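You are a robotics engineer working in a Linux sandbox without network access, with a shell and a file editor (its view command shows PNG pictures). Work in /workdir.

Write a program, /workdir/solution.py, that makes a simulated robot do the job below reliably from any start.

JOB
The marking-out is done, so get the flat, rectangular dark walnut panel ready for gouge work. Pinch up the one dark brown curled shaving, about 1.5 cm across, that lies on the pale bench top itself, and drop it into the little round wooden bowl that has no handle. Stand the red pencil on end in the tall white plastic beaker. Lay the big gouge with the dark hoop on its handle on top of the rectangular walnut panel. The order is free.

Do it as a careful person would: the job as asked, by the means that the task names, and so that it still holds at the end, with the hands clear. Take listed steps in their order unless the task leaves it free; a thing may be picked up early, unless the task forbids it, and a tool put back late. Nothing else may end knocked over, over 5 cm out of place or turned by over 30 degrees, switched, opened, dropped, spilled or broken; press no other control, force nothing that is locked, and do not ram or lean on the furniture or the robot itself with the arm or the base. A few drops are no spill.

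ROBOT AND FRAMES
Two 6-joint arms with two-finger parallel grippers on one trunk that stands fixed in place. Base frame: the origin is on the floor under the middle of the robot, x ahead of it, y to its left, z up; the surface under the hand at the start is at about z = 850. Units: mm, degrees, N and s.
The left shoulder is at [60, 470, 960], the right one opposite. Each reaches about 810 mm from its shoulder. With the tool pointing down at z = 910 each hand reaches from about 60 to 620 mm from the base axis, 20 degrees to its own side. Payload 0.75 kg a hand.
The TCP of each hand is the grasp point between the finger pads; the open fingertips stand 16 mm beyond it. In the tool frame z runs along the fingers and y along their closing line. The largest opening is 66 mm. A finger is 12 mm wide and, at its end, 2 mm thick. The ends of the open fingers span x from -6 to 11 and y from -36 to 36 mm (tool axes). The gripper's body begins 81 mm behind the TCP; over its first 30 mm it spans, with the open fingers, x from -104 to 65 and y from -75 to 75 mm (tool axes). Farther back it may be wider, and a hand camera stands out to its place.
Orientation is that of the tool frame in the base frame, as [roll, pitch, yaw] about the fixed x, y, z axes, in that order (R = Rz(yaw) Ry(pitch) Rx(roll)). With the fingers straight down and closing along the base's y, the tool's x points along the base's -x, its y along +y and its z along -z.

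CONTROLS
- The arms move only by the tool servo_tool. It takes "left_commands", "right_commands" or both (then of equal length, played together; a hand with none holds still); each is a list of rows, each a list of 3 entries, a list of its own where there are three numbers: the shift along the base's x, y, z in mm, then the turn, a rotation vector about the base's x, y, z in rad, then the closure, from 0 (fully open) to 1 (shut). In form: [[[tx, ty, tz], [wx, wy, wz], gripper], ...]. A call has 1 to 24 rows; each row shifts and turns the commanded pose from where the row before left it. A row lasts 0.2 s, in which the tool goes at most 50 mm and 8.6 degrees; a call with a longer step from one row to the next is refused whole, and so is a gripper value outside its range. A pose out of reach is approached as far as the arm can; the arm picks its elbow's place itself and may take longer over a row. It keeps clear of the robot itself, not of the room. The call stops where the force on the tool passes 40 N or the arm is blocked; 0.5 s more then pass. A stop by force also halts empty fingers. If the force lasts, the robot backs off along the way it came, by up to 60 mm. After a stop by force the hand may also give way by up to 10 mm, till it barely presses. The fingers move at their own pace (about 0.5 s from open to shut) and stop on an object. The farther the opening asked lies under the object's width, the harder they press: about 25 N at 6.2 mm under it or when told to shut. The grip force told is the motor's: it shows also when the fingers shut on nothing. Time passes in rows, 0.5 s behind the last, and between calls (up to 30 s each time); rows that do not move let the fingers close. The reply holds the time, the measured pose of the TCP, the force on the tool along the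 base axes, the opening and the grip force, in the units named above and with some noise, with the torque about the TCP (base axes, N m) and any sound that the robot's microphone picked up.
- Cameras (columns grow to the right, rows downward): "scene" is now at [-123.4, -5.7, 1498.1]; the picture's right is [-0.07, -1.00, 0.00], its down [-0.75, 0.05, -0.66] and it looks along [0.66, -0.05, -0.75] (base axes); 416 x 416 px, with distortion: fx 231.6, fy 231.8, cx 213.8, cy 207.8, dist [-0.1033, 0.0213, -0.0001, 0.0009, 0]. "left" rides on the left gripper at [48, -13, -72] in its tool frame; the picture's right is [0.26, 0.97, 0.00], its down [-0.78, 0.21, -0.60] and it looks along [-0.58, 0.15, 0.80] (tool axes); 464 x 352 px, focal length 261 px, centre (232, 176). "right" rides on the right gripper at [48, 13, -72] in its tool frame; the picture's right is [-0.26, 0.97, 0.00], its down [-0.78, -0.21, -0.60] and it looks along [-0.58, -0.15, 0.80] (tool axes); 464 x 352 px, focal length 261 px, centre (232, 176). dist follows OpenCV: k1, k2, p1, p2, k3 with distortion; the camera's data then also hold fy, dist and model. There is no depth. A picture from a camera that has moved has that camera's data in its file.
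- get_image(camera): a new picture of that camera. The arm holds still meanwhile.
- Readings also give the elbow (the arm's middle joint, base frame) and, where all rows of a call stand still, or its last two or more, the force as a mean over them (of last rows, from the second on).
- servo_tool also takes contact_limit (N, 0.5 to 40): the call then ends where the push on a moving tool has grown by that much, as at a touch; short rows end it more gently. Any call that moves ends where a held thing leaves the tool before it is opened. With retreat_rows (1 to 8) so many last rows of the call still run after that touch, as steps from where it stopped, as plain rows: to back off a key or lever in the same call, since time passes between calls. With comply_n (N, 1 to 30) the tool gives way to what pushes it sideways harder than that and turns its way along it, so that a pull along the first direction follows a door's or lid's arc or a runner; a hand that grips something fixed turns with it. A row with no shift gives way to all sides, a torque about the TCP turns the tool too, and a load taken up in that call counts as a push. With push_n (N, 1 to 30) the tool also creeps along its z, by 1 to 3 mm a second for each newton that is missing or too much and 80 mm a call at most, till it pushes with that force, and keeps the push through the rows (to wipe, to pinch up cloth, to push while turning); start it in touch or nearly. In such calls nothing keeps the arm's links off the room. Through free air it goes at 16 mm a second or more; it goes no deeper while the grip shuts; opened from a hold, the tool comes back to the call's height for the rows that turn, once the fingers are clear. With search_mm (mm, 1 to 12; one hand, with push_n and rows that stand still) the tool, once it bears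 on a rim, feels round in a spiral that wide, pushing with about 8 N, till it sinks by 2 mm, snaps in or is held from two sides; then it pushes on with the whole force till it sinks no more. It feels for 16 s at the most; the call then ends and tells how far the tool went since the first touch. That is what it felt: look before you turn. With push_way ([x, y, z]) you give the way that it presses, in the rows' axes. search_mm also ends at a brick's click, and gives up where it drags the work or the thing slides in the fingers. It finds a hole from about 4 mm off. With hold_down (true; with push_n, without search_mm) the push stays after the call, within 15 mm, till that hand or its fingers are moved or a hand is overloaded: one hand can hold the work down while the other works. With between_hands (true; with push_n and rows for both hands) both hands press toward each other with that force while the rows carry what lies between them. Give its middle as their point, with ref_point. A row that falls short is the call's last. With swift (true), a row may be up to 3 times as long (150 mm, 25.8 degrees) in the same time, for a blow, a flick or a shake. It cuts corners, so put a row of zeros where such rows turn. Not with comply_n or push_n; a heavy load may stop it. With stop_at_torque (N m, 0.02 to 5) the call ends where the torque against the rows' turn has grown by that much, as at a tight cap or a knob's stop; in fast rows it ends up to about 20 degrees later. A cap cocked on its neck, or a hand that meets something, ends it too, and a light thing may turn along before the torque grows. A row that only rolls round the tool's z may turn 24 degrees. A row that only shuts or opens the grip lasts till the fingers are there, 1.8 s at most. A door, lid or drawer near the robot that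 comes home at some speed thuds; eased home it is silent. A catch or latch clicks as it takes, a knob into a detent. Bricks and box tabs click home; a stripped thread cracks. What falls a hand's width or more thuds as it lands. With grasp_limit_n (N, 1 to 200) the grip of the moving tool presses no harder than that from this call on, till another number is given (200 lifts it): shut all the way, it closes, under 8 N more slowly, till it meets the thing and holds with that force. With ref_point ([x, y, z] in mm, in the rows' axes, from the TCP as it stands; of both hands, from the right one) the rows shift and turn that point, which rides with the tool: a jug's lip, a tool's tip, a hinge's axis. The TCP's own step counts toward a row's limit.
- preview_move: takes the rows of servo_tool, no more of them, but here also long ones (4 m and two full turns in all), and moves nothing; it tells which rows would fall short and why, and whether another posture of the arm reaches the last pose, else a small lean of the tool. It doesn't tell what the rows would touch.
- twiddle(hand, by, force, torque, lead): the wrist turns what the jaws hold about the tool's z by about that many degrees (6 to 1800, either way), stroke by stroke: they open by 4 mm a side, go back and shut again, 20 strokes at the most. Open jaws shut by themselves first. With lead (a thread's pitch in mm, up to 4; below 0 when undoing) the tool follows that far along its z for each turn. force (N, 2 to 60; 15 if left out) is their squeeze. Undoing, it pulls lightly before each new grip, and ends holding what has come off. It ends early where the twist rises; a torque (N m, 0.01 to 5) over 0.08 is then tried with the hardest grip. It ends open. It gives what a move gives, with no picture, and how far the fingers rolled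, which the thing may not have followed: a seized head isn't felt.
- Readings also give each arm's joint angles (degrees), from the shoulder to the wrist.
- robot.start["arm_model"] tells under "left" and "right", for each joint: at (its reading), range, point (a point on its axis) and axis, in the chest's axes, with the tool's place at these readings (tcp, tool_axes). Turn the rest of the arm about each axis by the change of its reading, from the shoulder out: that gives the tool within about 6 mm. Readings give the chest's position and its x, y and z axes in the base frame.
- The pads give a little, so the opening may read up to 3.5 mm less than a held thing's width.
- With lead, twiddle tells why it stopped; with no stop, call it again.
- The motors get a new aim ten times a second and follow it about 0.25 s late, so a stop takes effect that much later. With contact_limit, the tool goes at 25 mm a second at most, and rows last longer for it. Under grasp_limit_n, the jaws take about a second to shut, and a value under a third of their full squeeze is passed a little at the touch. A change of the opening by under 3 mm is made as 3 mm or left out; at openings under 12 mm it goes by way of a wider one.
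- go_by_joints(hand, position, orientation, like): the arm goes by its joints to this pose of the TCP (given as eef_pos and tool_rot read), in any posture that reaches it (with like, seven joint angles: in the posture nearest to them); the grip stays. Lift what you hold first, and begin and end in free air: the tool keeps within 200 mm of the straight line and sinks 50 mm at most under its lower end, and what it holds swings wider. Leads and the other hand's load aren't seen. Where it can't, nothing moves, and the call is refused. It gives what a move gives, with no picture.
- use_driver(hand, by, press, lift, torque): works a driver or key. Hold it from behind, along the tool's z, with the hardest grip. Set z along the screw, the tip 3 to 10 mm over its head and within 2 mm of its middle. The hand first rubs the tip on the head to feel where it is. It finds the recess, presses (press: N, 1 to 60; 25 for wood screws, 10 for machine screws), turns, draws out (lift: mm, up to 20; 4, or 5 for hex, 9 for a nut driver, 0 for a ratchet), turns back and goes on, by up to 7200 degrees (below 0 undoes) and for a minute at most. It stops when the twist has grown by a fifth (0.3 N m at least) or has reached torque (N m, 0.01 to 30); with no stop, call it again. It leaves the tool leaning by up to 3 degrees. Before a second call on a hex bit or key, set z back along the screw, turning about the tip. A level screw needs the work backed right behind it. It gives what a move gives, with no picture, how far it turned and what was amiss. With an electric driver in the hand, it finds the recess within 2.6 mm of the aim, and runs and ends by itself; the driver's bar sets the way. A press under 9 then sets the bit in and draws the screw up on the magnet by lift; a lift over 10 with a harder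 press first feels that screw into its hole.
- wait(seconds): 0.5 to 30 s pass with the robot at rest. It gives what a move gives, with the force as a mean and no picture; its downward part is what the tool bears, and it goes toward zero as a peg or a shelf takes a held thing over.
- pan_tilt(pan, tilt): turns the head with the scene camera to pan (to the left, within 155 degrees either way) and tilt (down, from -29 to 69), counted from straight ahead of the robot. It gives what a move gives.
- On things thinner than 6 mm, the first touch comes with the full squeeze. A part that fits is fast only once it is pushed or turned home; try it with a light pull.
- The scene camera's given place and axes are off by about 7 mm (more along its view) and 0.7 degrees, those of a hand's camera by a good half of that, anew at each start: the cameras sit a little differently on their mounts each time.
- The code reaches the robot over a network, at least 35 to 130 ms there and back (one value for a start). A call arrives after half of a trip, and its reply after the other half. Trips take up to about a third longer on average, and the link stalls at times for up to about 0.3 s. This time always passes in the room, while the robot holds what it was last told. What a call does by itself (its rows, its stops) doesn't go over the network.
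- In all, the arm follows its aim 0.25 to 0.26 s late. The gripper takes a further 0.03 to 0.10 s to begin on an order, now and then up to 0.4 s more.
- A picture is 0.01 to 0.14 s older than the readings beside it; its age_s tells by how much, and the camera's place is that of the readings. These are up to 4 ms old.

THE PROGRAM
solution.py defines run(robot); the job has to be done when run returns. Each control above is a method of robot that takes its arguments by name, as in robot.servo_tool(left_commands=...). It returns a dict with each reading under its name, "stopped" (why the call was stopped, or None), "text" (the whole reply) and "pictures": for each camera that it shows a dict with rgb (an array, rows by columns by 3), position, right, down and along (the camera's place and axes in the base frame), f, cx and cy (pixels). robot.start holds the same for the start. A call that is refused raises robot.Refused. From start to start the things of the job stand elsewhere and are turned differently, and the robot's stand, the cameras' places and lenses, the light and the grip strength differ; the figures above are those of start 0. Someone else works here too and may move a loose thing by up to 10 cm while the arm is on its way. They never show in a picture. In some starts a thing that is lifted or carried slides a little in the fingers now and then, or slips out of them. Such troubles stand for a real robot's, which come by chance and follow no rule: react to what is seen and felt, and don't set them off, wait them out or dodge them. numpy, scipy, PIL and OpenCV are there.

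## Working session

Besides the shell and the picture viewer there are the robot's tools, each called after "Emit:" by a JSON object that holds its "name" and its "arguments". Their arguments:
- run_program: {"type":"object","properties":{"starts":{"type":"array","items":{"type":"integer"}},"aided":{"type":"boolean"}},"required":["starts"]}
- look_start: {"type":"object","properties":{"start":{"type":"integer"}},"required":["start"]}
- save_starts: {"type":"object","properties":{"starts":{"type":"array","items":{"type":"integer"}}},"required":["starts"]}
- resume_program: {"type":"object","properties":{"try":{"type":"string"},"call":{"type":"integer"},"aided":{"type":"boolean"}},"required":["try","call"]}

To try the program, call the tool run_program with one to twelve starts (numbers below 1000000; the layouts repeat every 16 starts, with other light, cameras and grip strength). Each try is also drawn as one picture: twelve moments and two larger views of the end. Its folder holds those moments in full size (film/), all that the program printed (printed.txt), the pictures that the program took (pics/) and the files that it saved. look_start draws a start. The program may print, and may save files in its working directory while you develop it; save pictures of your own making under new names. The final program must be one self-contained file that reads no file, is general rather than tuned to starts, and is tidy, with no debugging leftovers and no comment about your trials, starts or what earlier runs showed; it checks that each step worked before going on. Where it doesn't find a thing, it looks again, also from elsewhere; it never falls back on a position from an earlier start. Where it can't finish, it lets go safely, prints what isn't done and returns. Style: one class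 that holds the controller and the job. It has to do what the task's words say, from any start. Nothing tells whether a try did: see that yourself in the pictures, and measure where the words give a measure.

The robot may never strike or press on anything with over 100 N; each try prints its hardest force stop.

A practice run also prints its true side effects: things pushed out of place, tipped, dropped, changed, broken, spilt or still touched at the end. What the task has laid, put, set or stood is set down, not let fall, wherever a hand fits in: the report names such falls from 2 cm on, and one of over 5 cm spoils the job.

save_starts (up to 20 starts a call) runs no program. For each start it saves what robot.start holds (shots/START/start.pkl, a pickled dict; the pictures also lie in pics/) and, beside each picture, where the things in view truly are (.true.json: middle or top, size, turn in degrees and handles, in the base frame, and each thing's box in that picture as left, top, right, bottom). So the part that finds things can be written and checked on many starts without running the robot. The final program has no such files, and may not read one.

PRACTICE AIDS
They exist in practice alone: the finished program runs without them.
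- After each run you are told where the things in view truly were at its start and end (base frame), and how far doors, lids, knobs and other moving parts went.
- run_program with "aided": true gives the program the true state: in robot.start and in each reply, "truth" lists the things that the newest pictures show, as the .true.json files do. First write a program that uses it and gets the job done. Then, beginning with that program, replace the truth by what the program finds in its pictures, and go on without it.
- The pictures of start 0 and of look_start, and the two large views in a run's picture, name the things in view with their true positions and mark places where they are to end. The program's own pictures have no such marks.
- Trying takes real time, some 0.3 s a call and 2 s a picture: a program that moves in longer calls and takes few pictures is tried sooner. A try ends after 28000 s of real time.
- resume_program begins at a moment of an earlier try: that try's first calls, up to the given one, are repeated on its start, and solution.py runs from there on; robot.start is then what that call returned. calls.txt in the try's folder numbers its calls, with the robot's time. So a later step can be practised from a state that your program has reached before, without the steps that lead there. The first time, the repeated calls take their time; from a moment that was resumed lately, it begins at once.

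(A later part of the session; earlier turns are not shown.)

View /workdir/viz/m0.png

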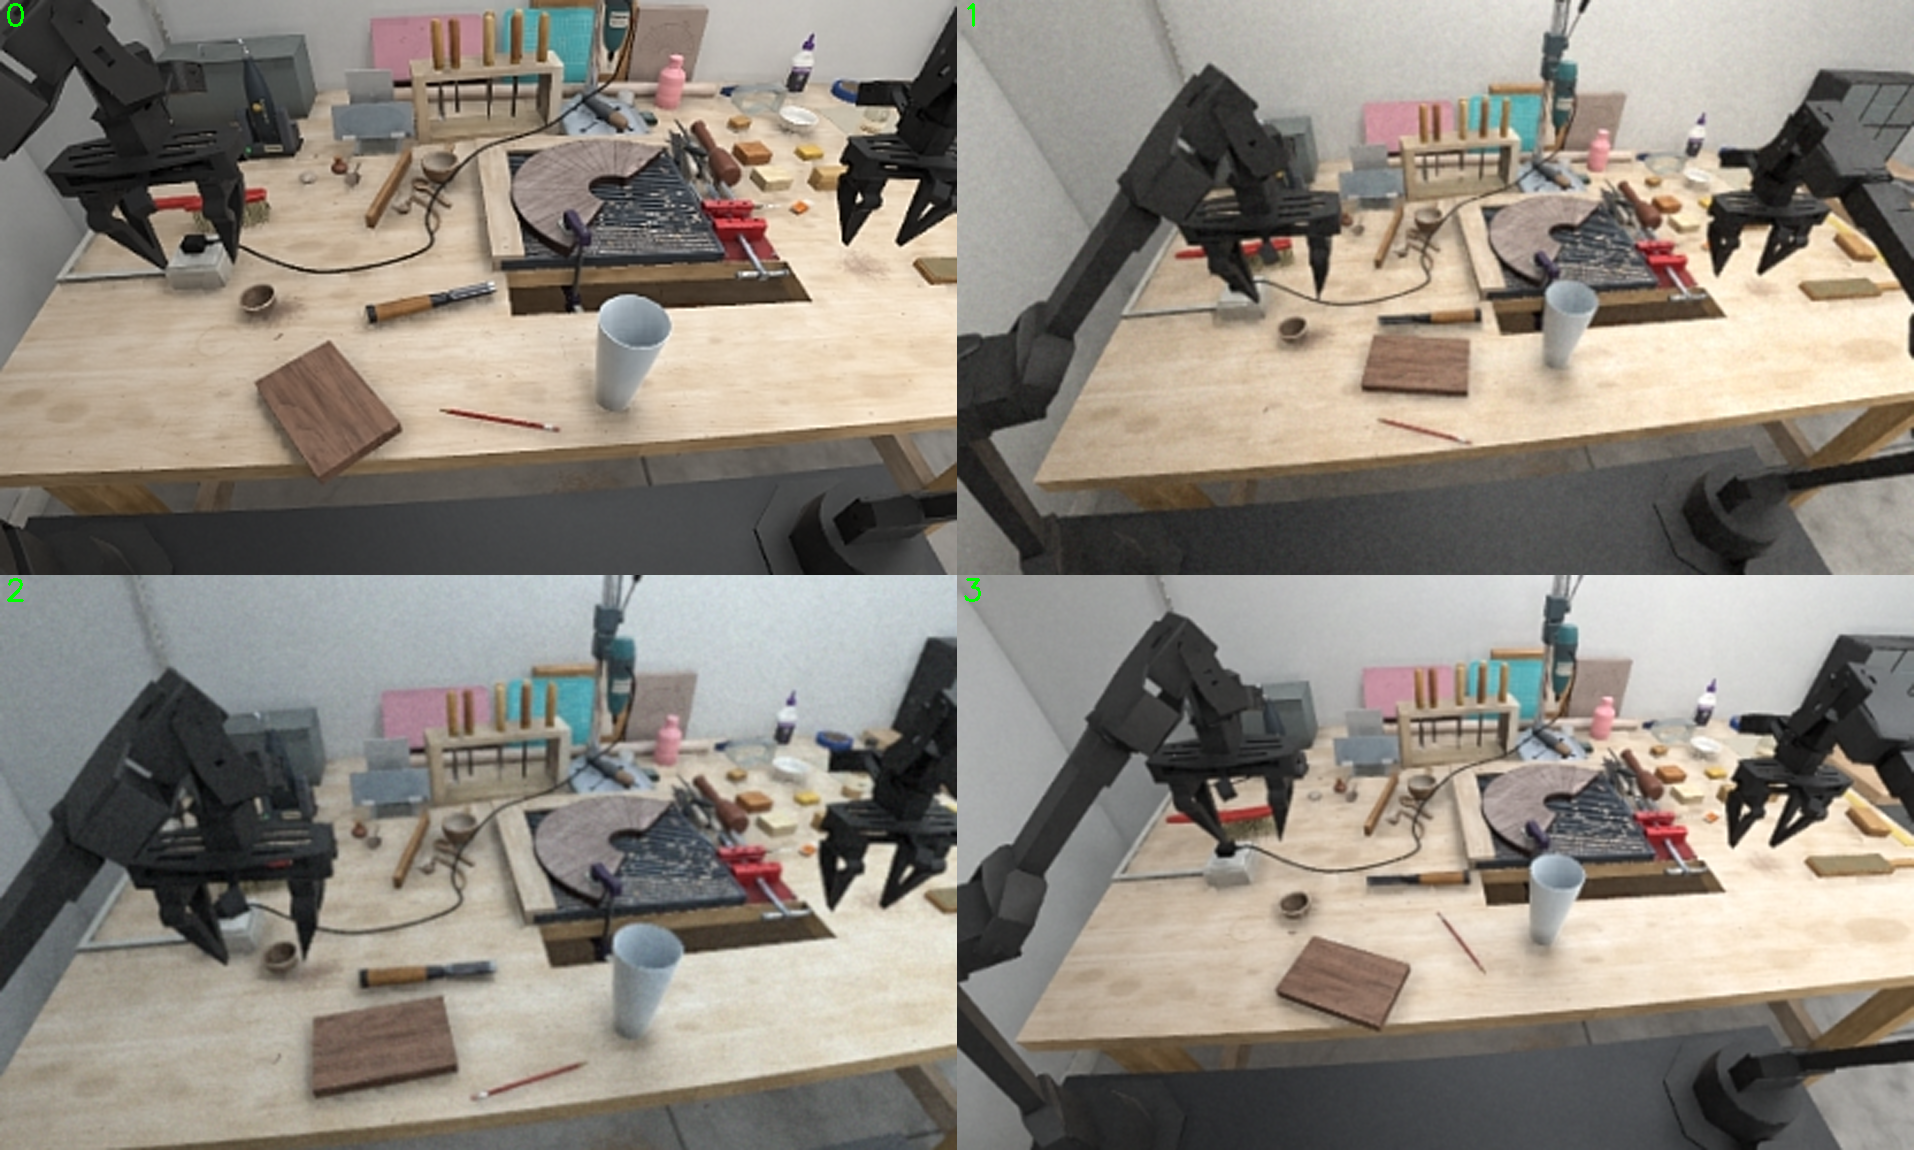

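View /workdir/viz/m1.png

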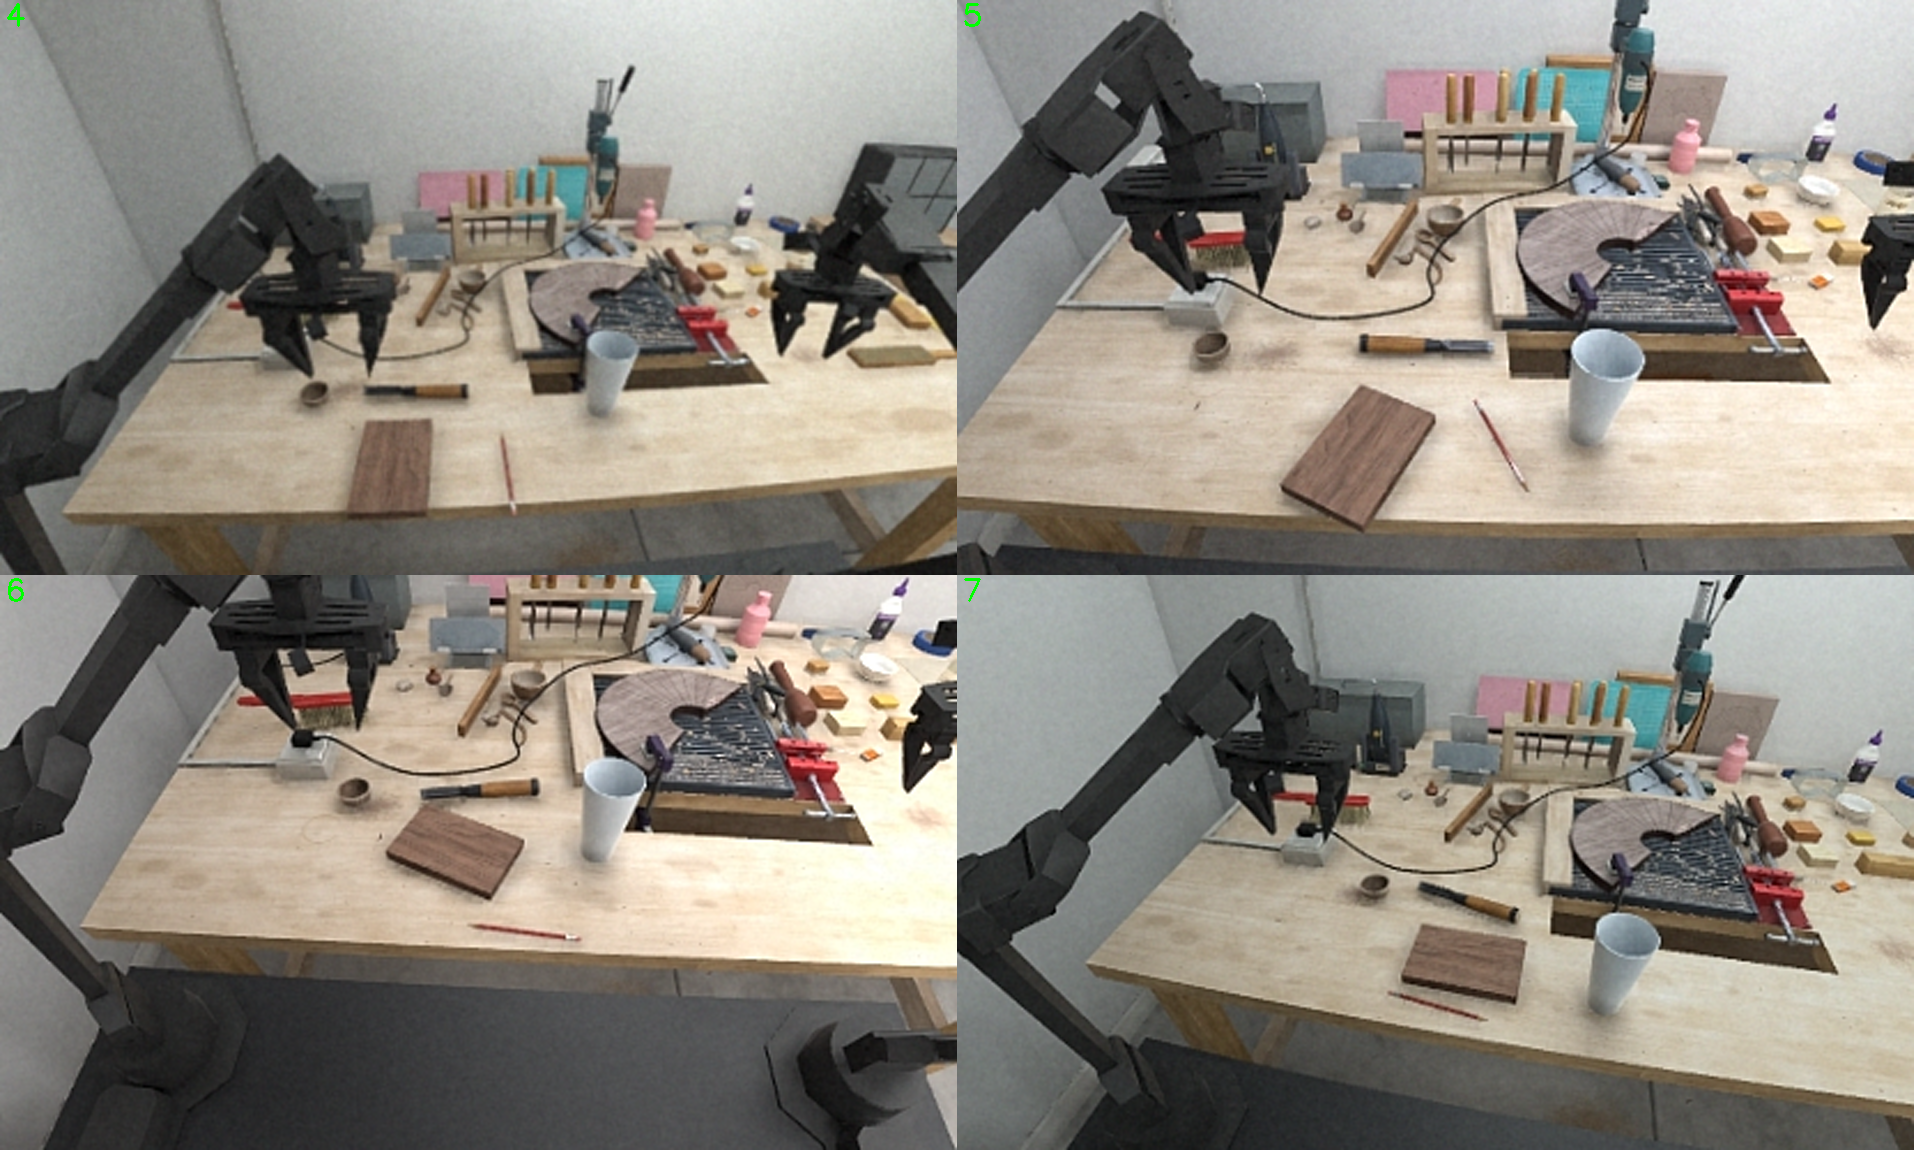

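View /workdir/viz/m2.png

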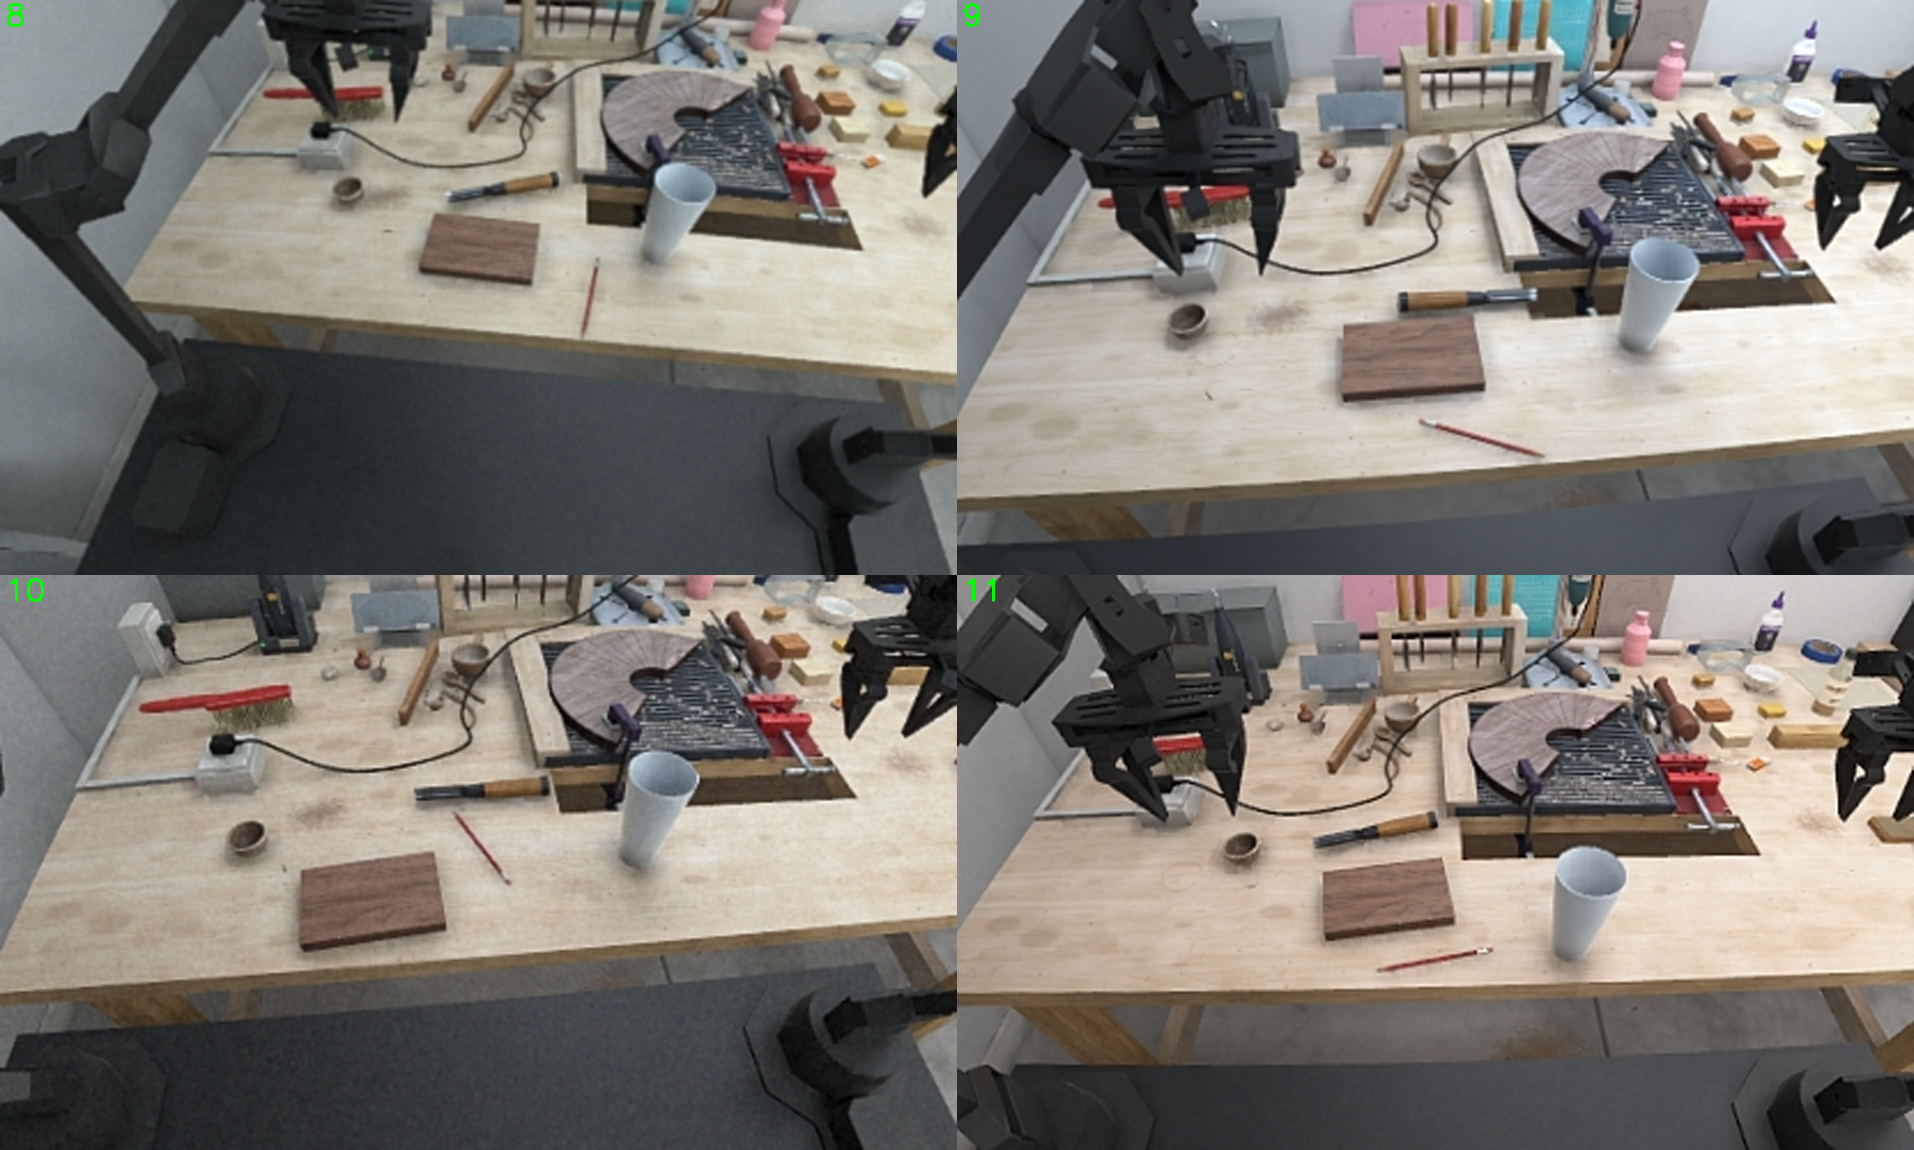

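View /workdir/viz/m3.png

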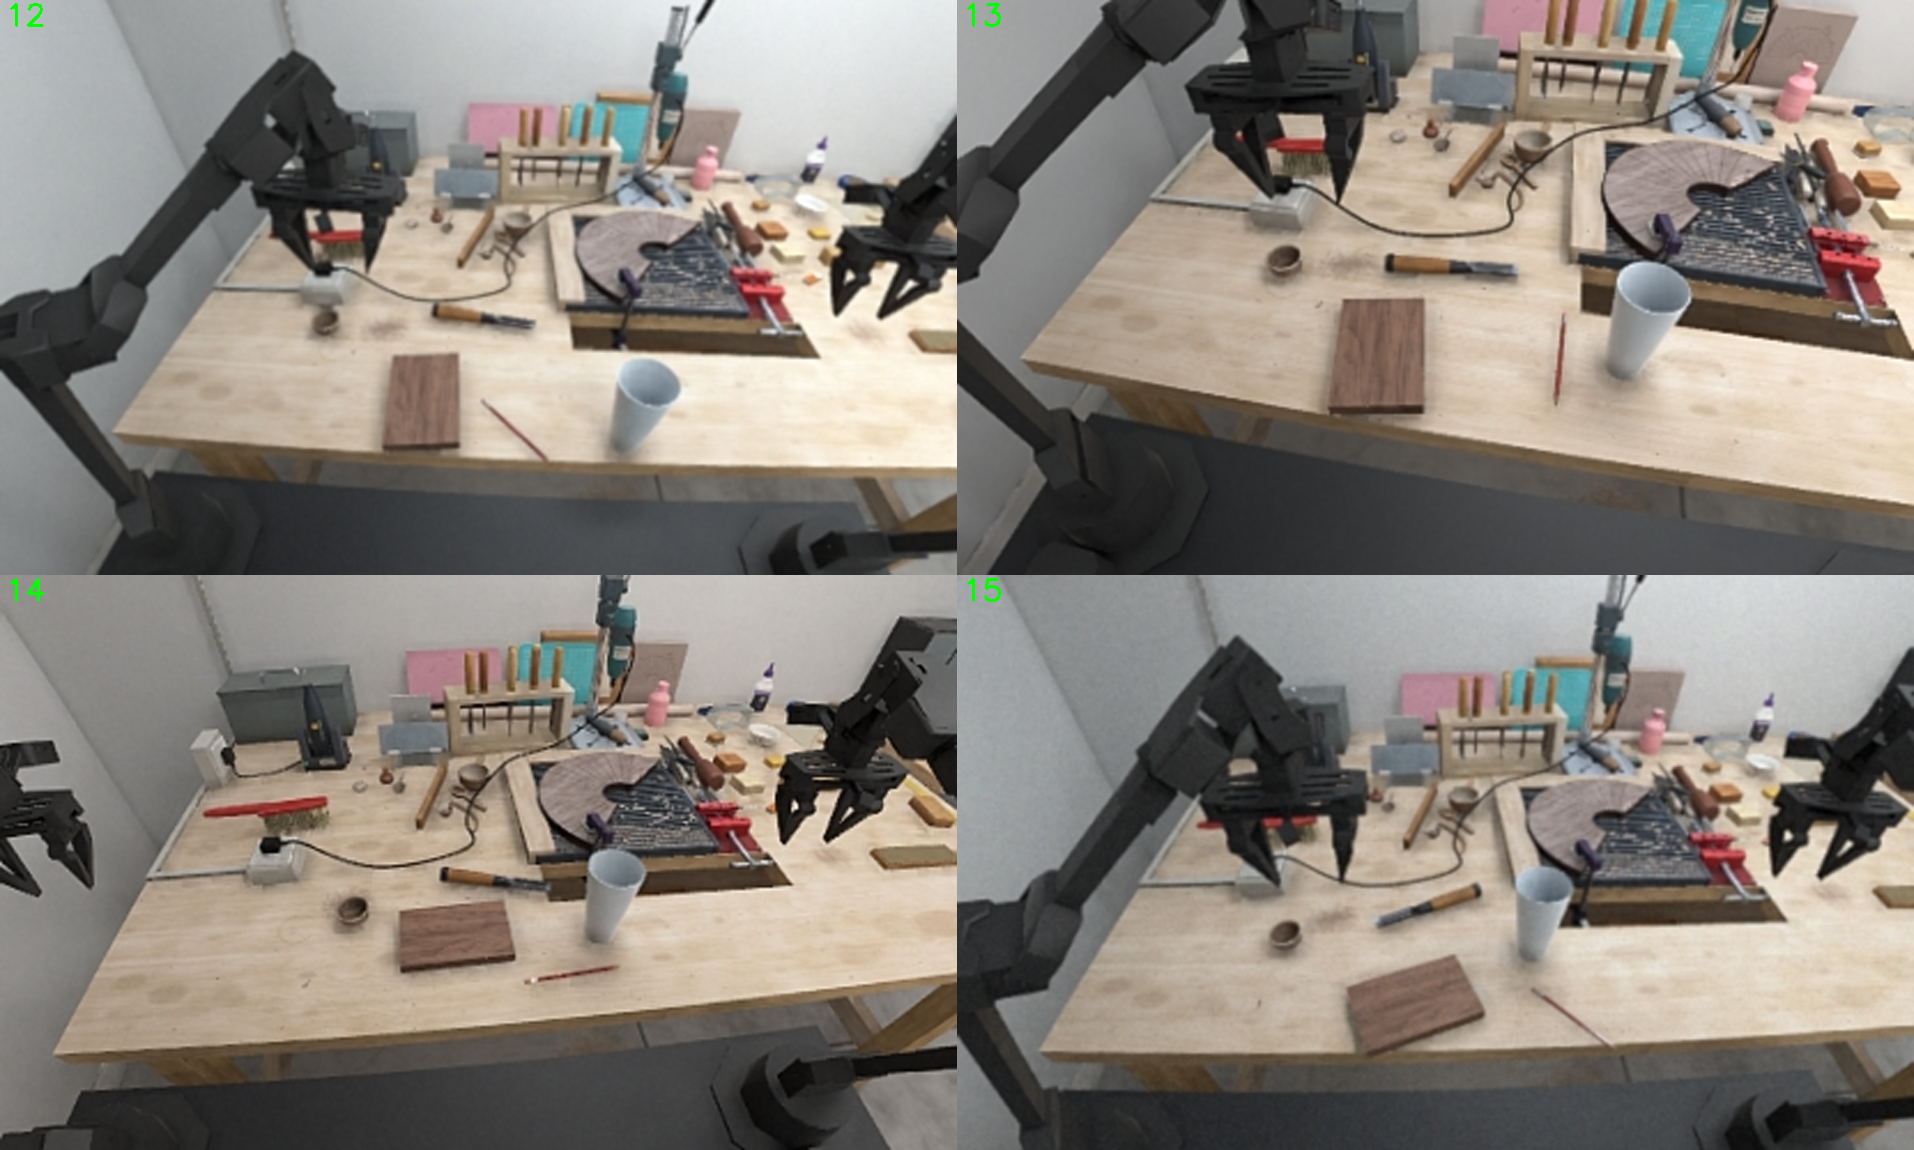

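```bash
cd /workdir && cat > solution.py <<'E'
import numpy as np, pickle, time
from scipy.spatial.transform import Rotation as Rot
def run(robot):
    log=[]
    st={'r':robot.start}
    def pose(h):
        r=st['r']; return np.array(r[h+'_eef_pos']), Rot.from_euler('xyz',r[h+'_tool_rot'],degrees=True)
    cmd={h:list(pose(h)) for h in ('left','right')}
    def move(h,p,R,g=0.0,**kw):
        p0,R0=cmd[h]
        d=np.array(p)-p0; w=(R*R0.inv()).as_rotvec()
        n=int(max(1,np.ceil(np.linalg.norm(d)/35),np.ceil(np.degrees(np.linalg.norm(w))/7)))
        rows=[[list(d/n),list(w/n),g]]*n
        t=time.time()
        r=robot.servo_tool(**{h+'_commands':rows},**kw)
        cmd[h]=[np.array(p,float),R]; st['r']=r
        q,Q=pose(h)
        print('move',h,p,'err',np.round(q-p,1),np.round(np.degrees((Q*R.inv()).as_rotvec()),1),'t',r['time_s'],'pics',list(r.get('pictures',{})),'real',round(time.time()-t,1), r[h+'_wrist_force'])
        log.append(('move',r))
        return r
    def pic(c):
        t=time.time()
        r=robot.get_image(camera=c); log.append((c,r)); print('pic',c,round(time.time()-t,1),r.get('time_s'),[ (x['name'],x['centre']) for x in r.get('truth',[])] if isinstance(r.get('truth'),list) else r.get('truth')); return r
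    D=Rot.from_euler('xyz',[180,0,180],degrees=True)
    r=move('left',[300,330,1100],D); print(r['text']); print(r.keys())
    r=pic('left'); print(r['text']); print(r.keys())
    pic('scene')
    move('left',[330,330,1000],D); pic('left')
    T=Rot.from_euler('y',25,degrees=True)*D
    move('left',[380,330,1000],T); pic('left')
    move('left',[400,330,930],D); pic('left')
    move('left',[400,330,930],D,0.5); pic('left')
    move('left',[400,330,930],D,1.0); pic('left'); pic('scene')
    print(robot.preview_move(left_commands=[[[300,-300,0],[0,0,0],0]])['text'])
    pickle.dump(log,open('log.pkl','wb'))
E
```

```text
(no output)
```

Emit:
{"name": "run_program", "arguments": {"starts": [0], "aided": true}}

```text
start 0: the program ran to its end; ended at 9 s after 15 calls; force stops 0; side effects: none; picture: runs/002_start0/film.png
truly, at the start (base frame, mm): small wooden bowl middle [542.0, 341.0, 864.0], turned -75.0 degrees; pencil middle [285.0, -53.0, 854.0], turned 75.0 degrees; white plastic beaker middle [315.0, -223.0, 933.0], turned -51.0 degrees; hooped carving gouge middle [522.0, 42.0, 863.0], turned -76.0 degrees; walnut panel middle [320.0, 197.0, 861.0], turned -144.0 degrees
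truly, at the end (base frame, mm): small wooden bowl middle [542.0, 341.0, 864.0], turned -75.0 degrees; pencil middle [285.0, -53.0, 854.0], turned 75.0 degrees; white plastic beaker middle [315.0, -223.0, 933.0], turned -51.0 degrees; hooped carving gouge middle [522.0, 42.0, 863.0], turned -76.0 degrees; walnut panel middle [320.0, 197.0, 861.0], turned -144.0 degrees; hand brush middle [800.0, 520.0, 889.0], turned -82.0 degrees
 -1.2, 5.6]
pic left 0.6 None [('curled shaving', [470.0, 297.0, 853.0]), ('small wooden bowl', [542.0, 341.0, 864.0]), ('pencil', [285.0, -53.0, 854.0]), ('white plastic beaker', [315.0, -223.0, 933.0]), ('hooped carving gouge', [522.0, 42.0, 863.0]), ('walnut panel', [320.0, 197.0, 861.0]), ('drill plug', [650.0, 470.0, 905.0])]
move left [380, 330, 1000] err [-5.   1.9  1. ] [-0.2 -0.3 -0. ] t 4.5 pics [] real 0.9 [-13.9, 4.8, -4.9]
pic left 0.6 None [('curled shaving', [470.0, 297.0, 853.0]), ('small wooden bowl', [542.0, 341.0, 864.0]), ('pencil', [285.0, -53.0, 854.0]), ('white plastic beaker', [315.0, -223.0, 933.0]), ('hooped carving gouge', [522.0, 42.0, 863.0]), ('walnut panel', [320.0, 197.0, 861.0]), ('drill plug', [650.0, 470.0, 905.0])]
move left [400, 330, 930] err [-2.7  2.3 -5.4] [-0.1  1.7 -0.2] t 6.0 pics [] real 0.9 [13.3, -5.4, -1.0]
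pic left 0.6 None [('curled shaving', [470.0, 297.0, 853.0]), ('small wooden bowl', [542.0, 341.0, 864.0]), ('pencil', [285.0, -53.0, 854.0]), ('white plastic beaker', [315.0, -223.0, 933.0]), ('hooped carving gouge', [522.0, 42.0, 863.0]), ('walnut panel', [320.0, 197.0, 861.0]), ('drill plug', [650.0, 470.0, 905.0]), ('hand brush', [800.0, 520.0, 889.0])]
move left [400, 330, 930] err [-2.8  2.4 -5.9] [-0.1  1.4 -0.2] t 7.1 pics [] real 0.7 [13.3, -5.0, 0.2]
pic left 0.8 None [('small wooden bowl', [542.0, 341.0, 864.0]), ('pencil', [285.0, -53.0, 854.0]), ('white plastic beaker', [315.0, -223.0, 933.0]), ('hooped carving gouge', [522.0, 42.0, 863.0]), ('walnut panel', [320.0, 197.0, 861.0]), ('drill plug', [650.0, 470.0, 905.0]), ('hand brush', [800.0, 520.0, 889.0])]
move left [400, 330, 930] err [-2.9  2.6 -5.9] [ 0.   1.4 -0.2] t 8.2 pics [] real 0.6 [12.1, -4.4, -1.0]
pic left 0.4 None [('small wooden bowl', [542.0, 341.0, 864.0]), ('pencil', [285.0, -53.0, 854.0]), ('white plastic beaker', [315.0, -223.0, 933.0]), ('hooped carving gouge', [522.0, 42.0, 863.0]), ('walnut panel', [320.0, 197.0, 861.0]), ('drill plug', [650.0, 470.0, 905.0]), ('hand brush', [800.0, 520.0, 889.0])]
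pic scene 0.6 None [('small wooden bowl', [542.0, 341.0, 864.0]), ('pencil', [285.0, -53.0, 854.0]), ('white plastic beaker', [315.0, -223.0, 933.0]), ('hooped carving gouge', [522.0, 42.0, 863.0]), ('walnut panel', [320.0, 197.0, 861.0]), ('hand brush', [800.0, 520.0, 889.0])]
left hand would fall short: row 1 (row 1: the arm is stretched; short by 195.0 mm and 0.0 degrees; no clear posture reaches the last pose from here)
```

```bash
cd /workdir && ls -R runs/002_start0 | head -60; head -70 runs/002_start0/printed.txt | cut -c1-300; cat runs/002_start0/calls.txt | cut -c1-150
```

```text
runs/002_start0:
calls.txt
film
film.png
log.pkl
pics
printed.txt
solution.py

runs/002_start0/film:
00_0s.png
01_0s.png
02_2s.png
03_2s.png
04_2s.png
05_7s.png
06_7s.png
07_8s.png
08_8s.png
09_8s.png
10_9s.png
11_9s.png

runs/002_start0/pics:
000_left.json
000_left.png
000_right.json
000_right.png
000_scene.json
000_scene.png
002_left.json
002_left.png
003_scene.json
003_scene.png
005_left.json
005_left.png
007_left.json
007_left.png
009_left.json
009_left.png
012_left.json
012_left.png
014_left.json
014_left.png
015_scene.json
015_scene.png
move left [300, 330, 1100] err [-0.2 -0.7  0. ] [ 0.4  0.9 -0. ] t 1.6 pics [] real 1.1 [10.2, -6.1, 7.8]
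time_s: 1.6
left_eef_pos: [299.8, 329.3, 1100.0]
left_tool_rot: [179.6, -0.9, 180.0]
left_wrist_force: [10.2, -6.1, 7.8]
left_wrist_torque: [0.18, 0.2, 0.03]
left_width: 66.0
left_finger_force: 0.0
left_joint angles: [30.4, -14.3, 0.0, 97.8, 0.1, 97.5, 30.3]
left_elbow: [45.9, 478.1, 1264.9]
right_eef_pos: [300.4, -470.5, 1158.6]
right_tool_rot: [-180.0, -0.3, -179.9]
right_wrist_force: [-1.7, 0.0, -1.3]
right_wrist_torque: [0.07, -0.26, 0.01]
right_width: 66.0
right_finger_force: 0.0
right_joint angles: [-0.1, -19.3, 0.0, 90.8, 0.0, 108.9, -0.2]
right_elbow: [17.0, -470.0, 1263.0]
left joints allow a turn about the tool's z of: [200.0, -140.0]
chest position: [0.1, 0.1, 960.1]
chest axes: [[1.0, 0.0, 0.0], [0.0, 1.0, 0.0], [0.0, 0.0, 1.0]]
head pan, tilt: [-3.9, 48.5]
dict_keys(['stopped', 'text', 'time_s', 'left_eef_pos', 'left_tool_rot', 'left_wrist_force', 'left_wrist_torque', 'left_width', 'left_finger_force', 'left_joint angles', 'left_elbow', 'right_eef_pos', 'right_tool_rot', 'right_wrist_force', 'right_wrist_torque', 'right_width', 'right_finger_force', '
pic left 0.7 None [('small wooden bowl', [542.0, 341.0, 864.0]), ('pencil', [285.0, -53.0, 854.0]), ('white plastic beaker', [315.0, -223.0, 933.0]), ('hooped carving gouge', [522.0, 42.0, 863.0]), ('walnut panel', [320.0, 197.0, 861.0]), ('drill plug', [650.0, 470.0, 905.0])]
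taken
dict_keys(['stopped', 'text', 'taken', 'truth', 'pictures'])
pic scene 0.7 None [('small wooden bowl', [542.0, 341.0, 864.0]), ('pencil', [285.0, -53.0, 854.0]), ('white plastic beaker', [315.0, -223.0, 933.0]), ('hooped carving gouge', [522.0, 42.0, 863.0]), ('walnut panel', [320.0, 197.0, 861.0]), ('drill plug', [650.0, 470.0, 905.0])]
move left [330, 330, 1000] err [-2.3  0.7  7.7] [-0.5 -0.5 -0.1] t 3.0 pics [] real 0.7 [0.7, -1.2, 5.6]
pic left 0.6 None [('curled shaving', [470.0, 297.0, 853.0]), ('small wooden bowl', [542.0, 341.0, 864.0]), ('pencil', [285.0, -53.0, 854.0]), ('white plastic beaker', [315.0, -223.0, 933.0]), ('hooped carving gouge', [522.0, 42.0, 863.0]), ('walnut panel', [320.0, 197.0, 861.0]), ('drill plug', [65
move left [380, 330, 1000] err [-5.   1.9  1. ] [-0.2 -0.3 -0. ] t 4.5 pics [] real 0.9 [-13.9, 4.8, -4.9]
pic left 0.6 None [('curled shaving', [470.0, 297.0, 853.0]), ('small wooden bowl', [542.0, 341.0, 864.0]), ('pencil', [285.0, -53.0, 854.0]), ('white plastic beaker', [315.0, -223.0, 933.0]), ('hooped carving gouge', [522.0, 42.0, 863.0]), ('walnut panel', [320.0, 197.0, 861.0]), ('drill plug', [65
move left [400, 330, 930] err [-2.7  2.3 -5.4] [-0.1  1.7 -0.2] t 6.0 pics [] real 0.9 [13.3, -5.4, -1.0]
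pic left 0.6 None [('curled shaving', [470.0, 297.0, 853.0]), ('small wooden bowl', [542.0, 341.0, 864.0]), ('pencil', [285.0, -53.0, 854.0]), ('white plastic beaker', [315.0, -223.0, 933.0]), ('hooped carving gouge', [522.0, 42.0, 863.0]), ('walnut panel', [320.0, 197.0, 861.0]), ('drill plug', [65
move left [400, 330, 930] err [-2.8  2.4 -5.9] [-0.1  1.4 -0.2] t 7.1 pics [] real 0.7 [13.3, -5.0, 0.2]
pic left 0.8 None [('small wooden bowl', [542.0, 341.0, 864.0]), ('pencil', [285.0, -53.0, 854.0]), ('white plastic beaker', [315.0, -223.0, 933.0]), ('hooped carving gouge', [522.0, 42.0, 863.0]), ('walnut panel', [320.0, 197.0, 861.0]), ('drill plug', [650.0, 470.0, 905.0]), ('hand brush', [800.0,
move left [400, 330, 930] err [-2.9  2.6 -5.9] [ 0.   1.4 -0.2] t 8.2 pics [] real 0.6 [12.1, -4.4, -1.0]
pic left 0.4 None [('small wooden bowl', [542.0, 341.0, 864.0]), ('pencil', [285.0, -53.0, 854.0]), ('white plastic beaker', [315.0, -223.0, 933.0]), ('hooped carving gouge', [522.0, 42.0, 863.0]), ('walnut panel', [320.0, 197.0, 861.0]), ('drill plug', [650.0, 470.0, 905.0]), ('hand brush', [800.0,
pic scene 0.6 None [('small wooden bowl', [542.0, 341.0, 864.0]), ('pencil', [285.0, -53.0, 854.0]), ('white plastic beaker', [315.0, -223.0, 933.0]), ('hooped carving gouge', [522.0, 42.0, 863.0]), ('walnut panel', [320.0, 197.0, 861.0]), ('hand brush', [800.0, 520.0, 889.0])]
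left hand would fall short: row 1 (row 1: the arm is stretched; short by 195.0 mm and 0.0 degrees; no clear posture reaches the last pose from here)
1 1.6 s servo_tool
2 1.7 s get_image
3 1.8 s get_image
4 3.0 s servo_tool
5 3.1 s get_image
6 4.5 s servo_tool
7 4.6 s get_image
8 6.0 s servo_tool
9 6.1 s get_image
10 7.1 s servo_tool
11 7.2 s get_image
12 8.2 s servo_tool
13 8.3 s get_image
14 8.5 s get_image
15 8.6 s preview_move
```

View /workdir/runs/002_start0/film.png

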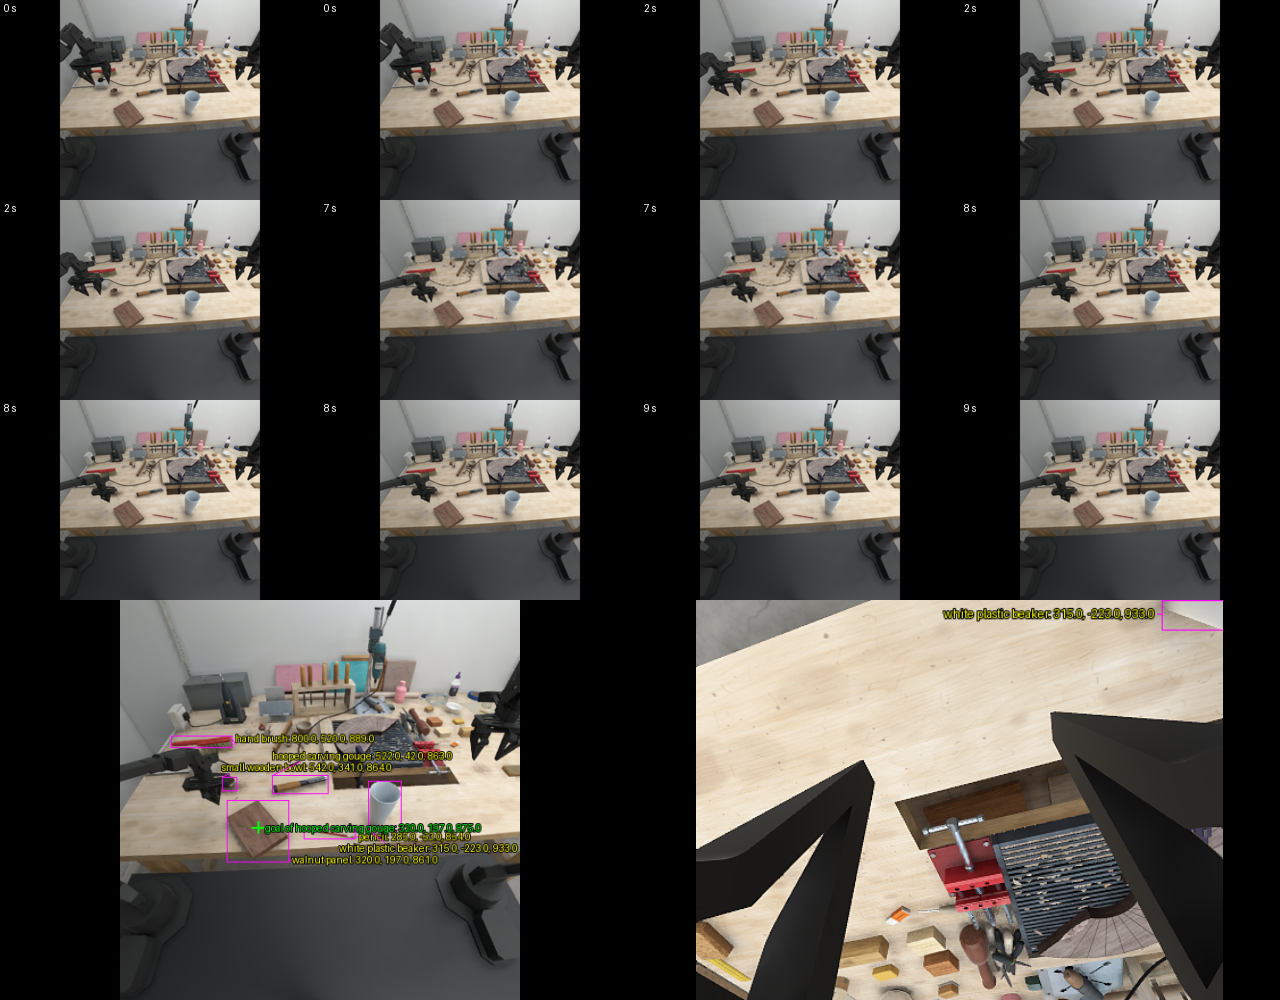

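```bash
cd /workdir && cat > tools/grid.py <<'E'
import sys, cv2, numpy as np, os
# usage: grid.py out scale cols files...
out,sc,cols=sys.argv[1],float(sys.argv[2]),int(sys.argv[3])
ims=[]
for f in sys.argv[4:]:
    im=cv2.imread(f); im=cv2.resize(im,None,fx=sc,fy=sc,interpolation=cv2.INTER_CUBIC if sc>=1 else cv2.INTER_AREA)
    cv2.putText(im,os.path.basename(f)[:-4],(3,14),0,0.5,(0,255,0),1); ims.append(im)
H=max(i.shape[0] for i in ims); W=max(i.shape[1] for i in ims)
rows=-(-len(ims)//cols); G=np.zeros((rows*H,cols*W,3),np.uint8)
for k,i in enumerate(ims): G[k//cols*H:k//cols*H+i.shape[0],k%cols*W:k%cols*W+i.shape[1]]=i
cv2.imwrite(out,G)
E
python3 tools/grid.py viz/a.png 1.3 3 runs/002_start0/pics/0{02,05,07,09,12,14}_left.png; python3 -c "
import pickle
L=pickle.load(open('runs/002_start0/log.pkl','rb'))
for k,r in L:
    if k=='left':
        print([t for t in r['truth'] if 'shav' in t['name']], r['taken'])
"
```

```text
[] 
[{'name': 'curled shaving', 'centre': [470.0, 297.0, 853.0], 'size': [19.0, 5.0, 5.0], 'yaw': 141.0, 'tilt': 0, 'foot_top_z': [850.0, 855.0]}] 
[{'name': 'curled shaving', 'centre': [470.0, 297.0, 853.0], 'size': [19.0, 5.0, 5.0], 'yaw': 141.0, 'tilt': 0, 'foot_top_z': [850.0, 855.0]}] 
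[{'name': 'curled shaving', 'centre': [470.0, 297.0, 853.0], 'size': [19.0, 5.0, 5.0], 'yaw': 141.0, 'tilt': 0, 'foot_top_z': [850.0, 855.0]}] 
[] 
[] 
```

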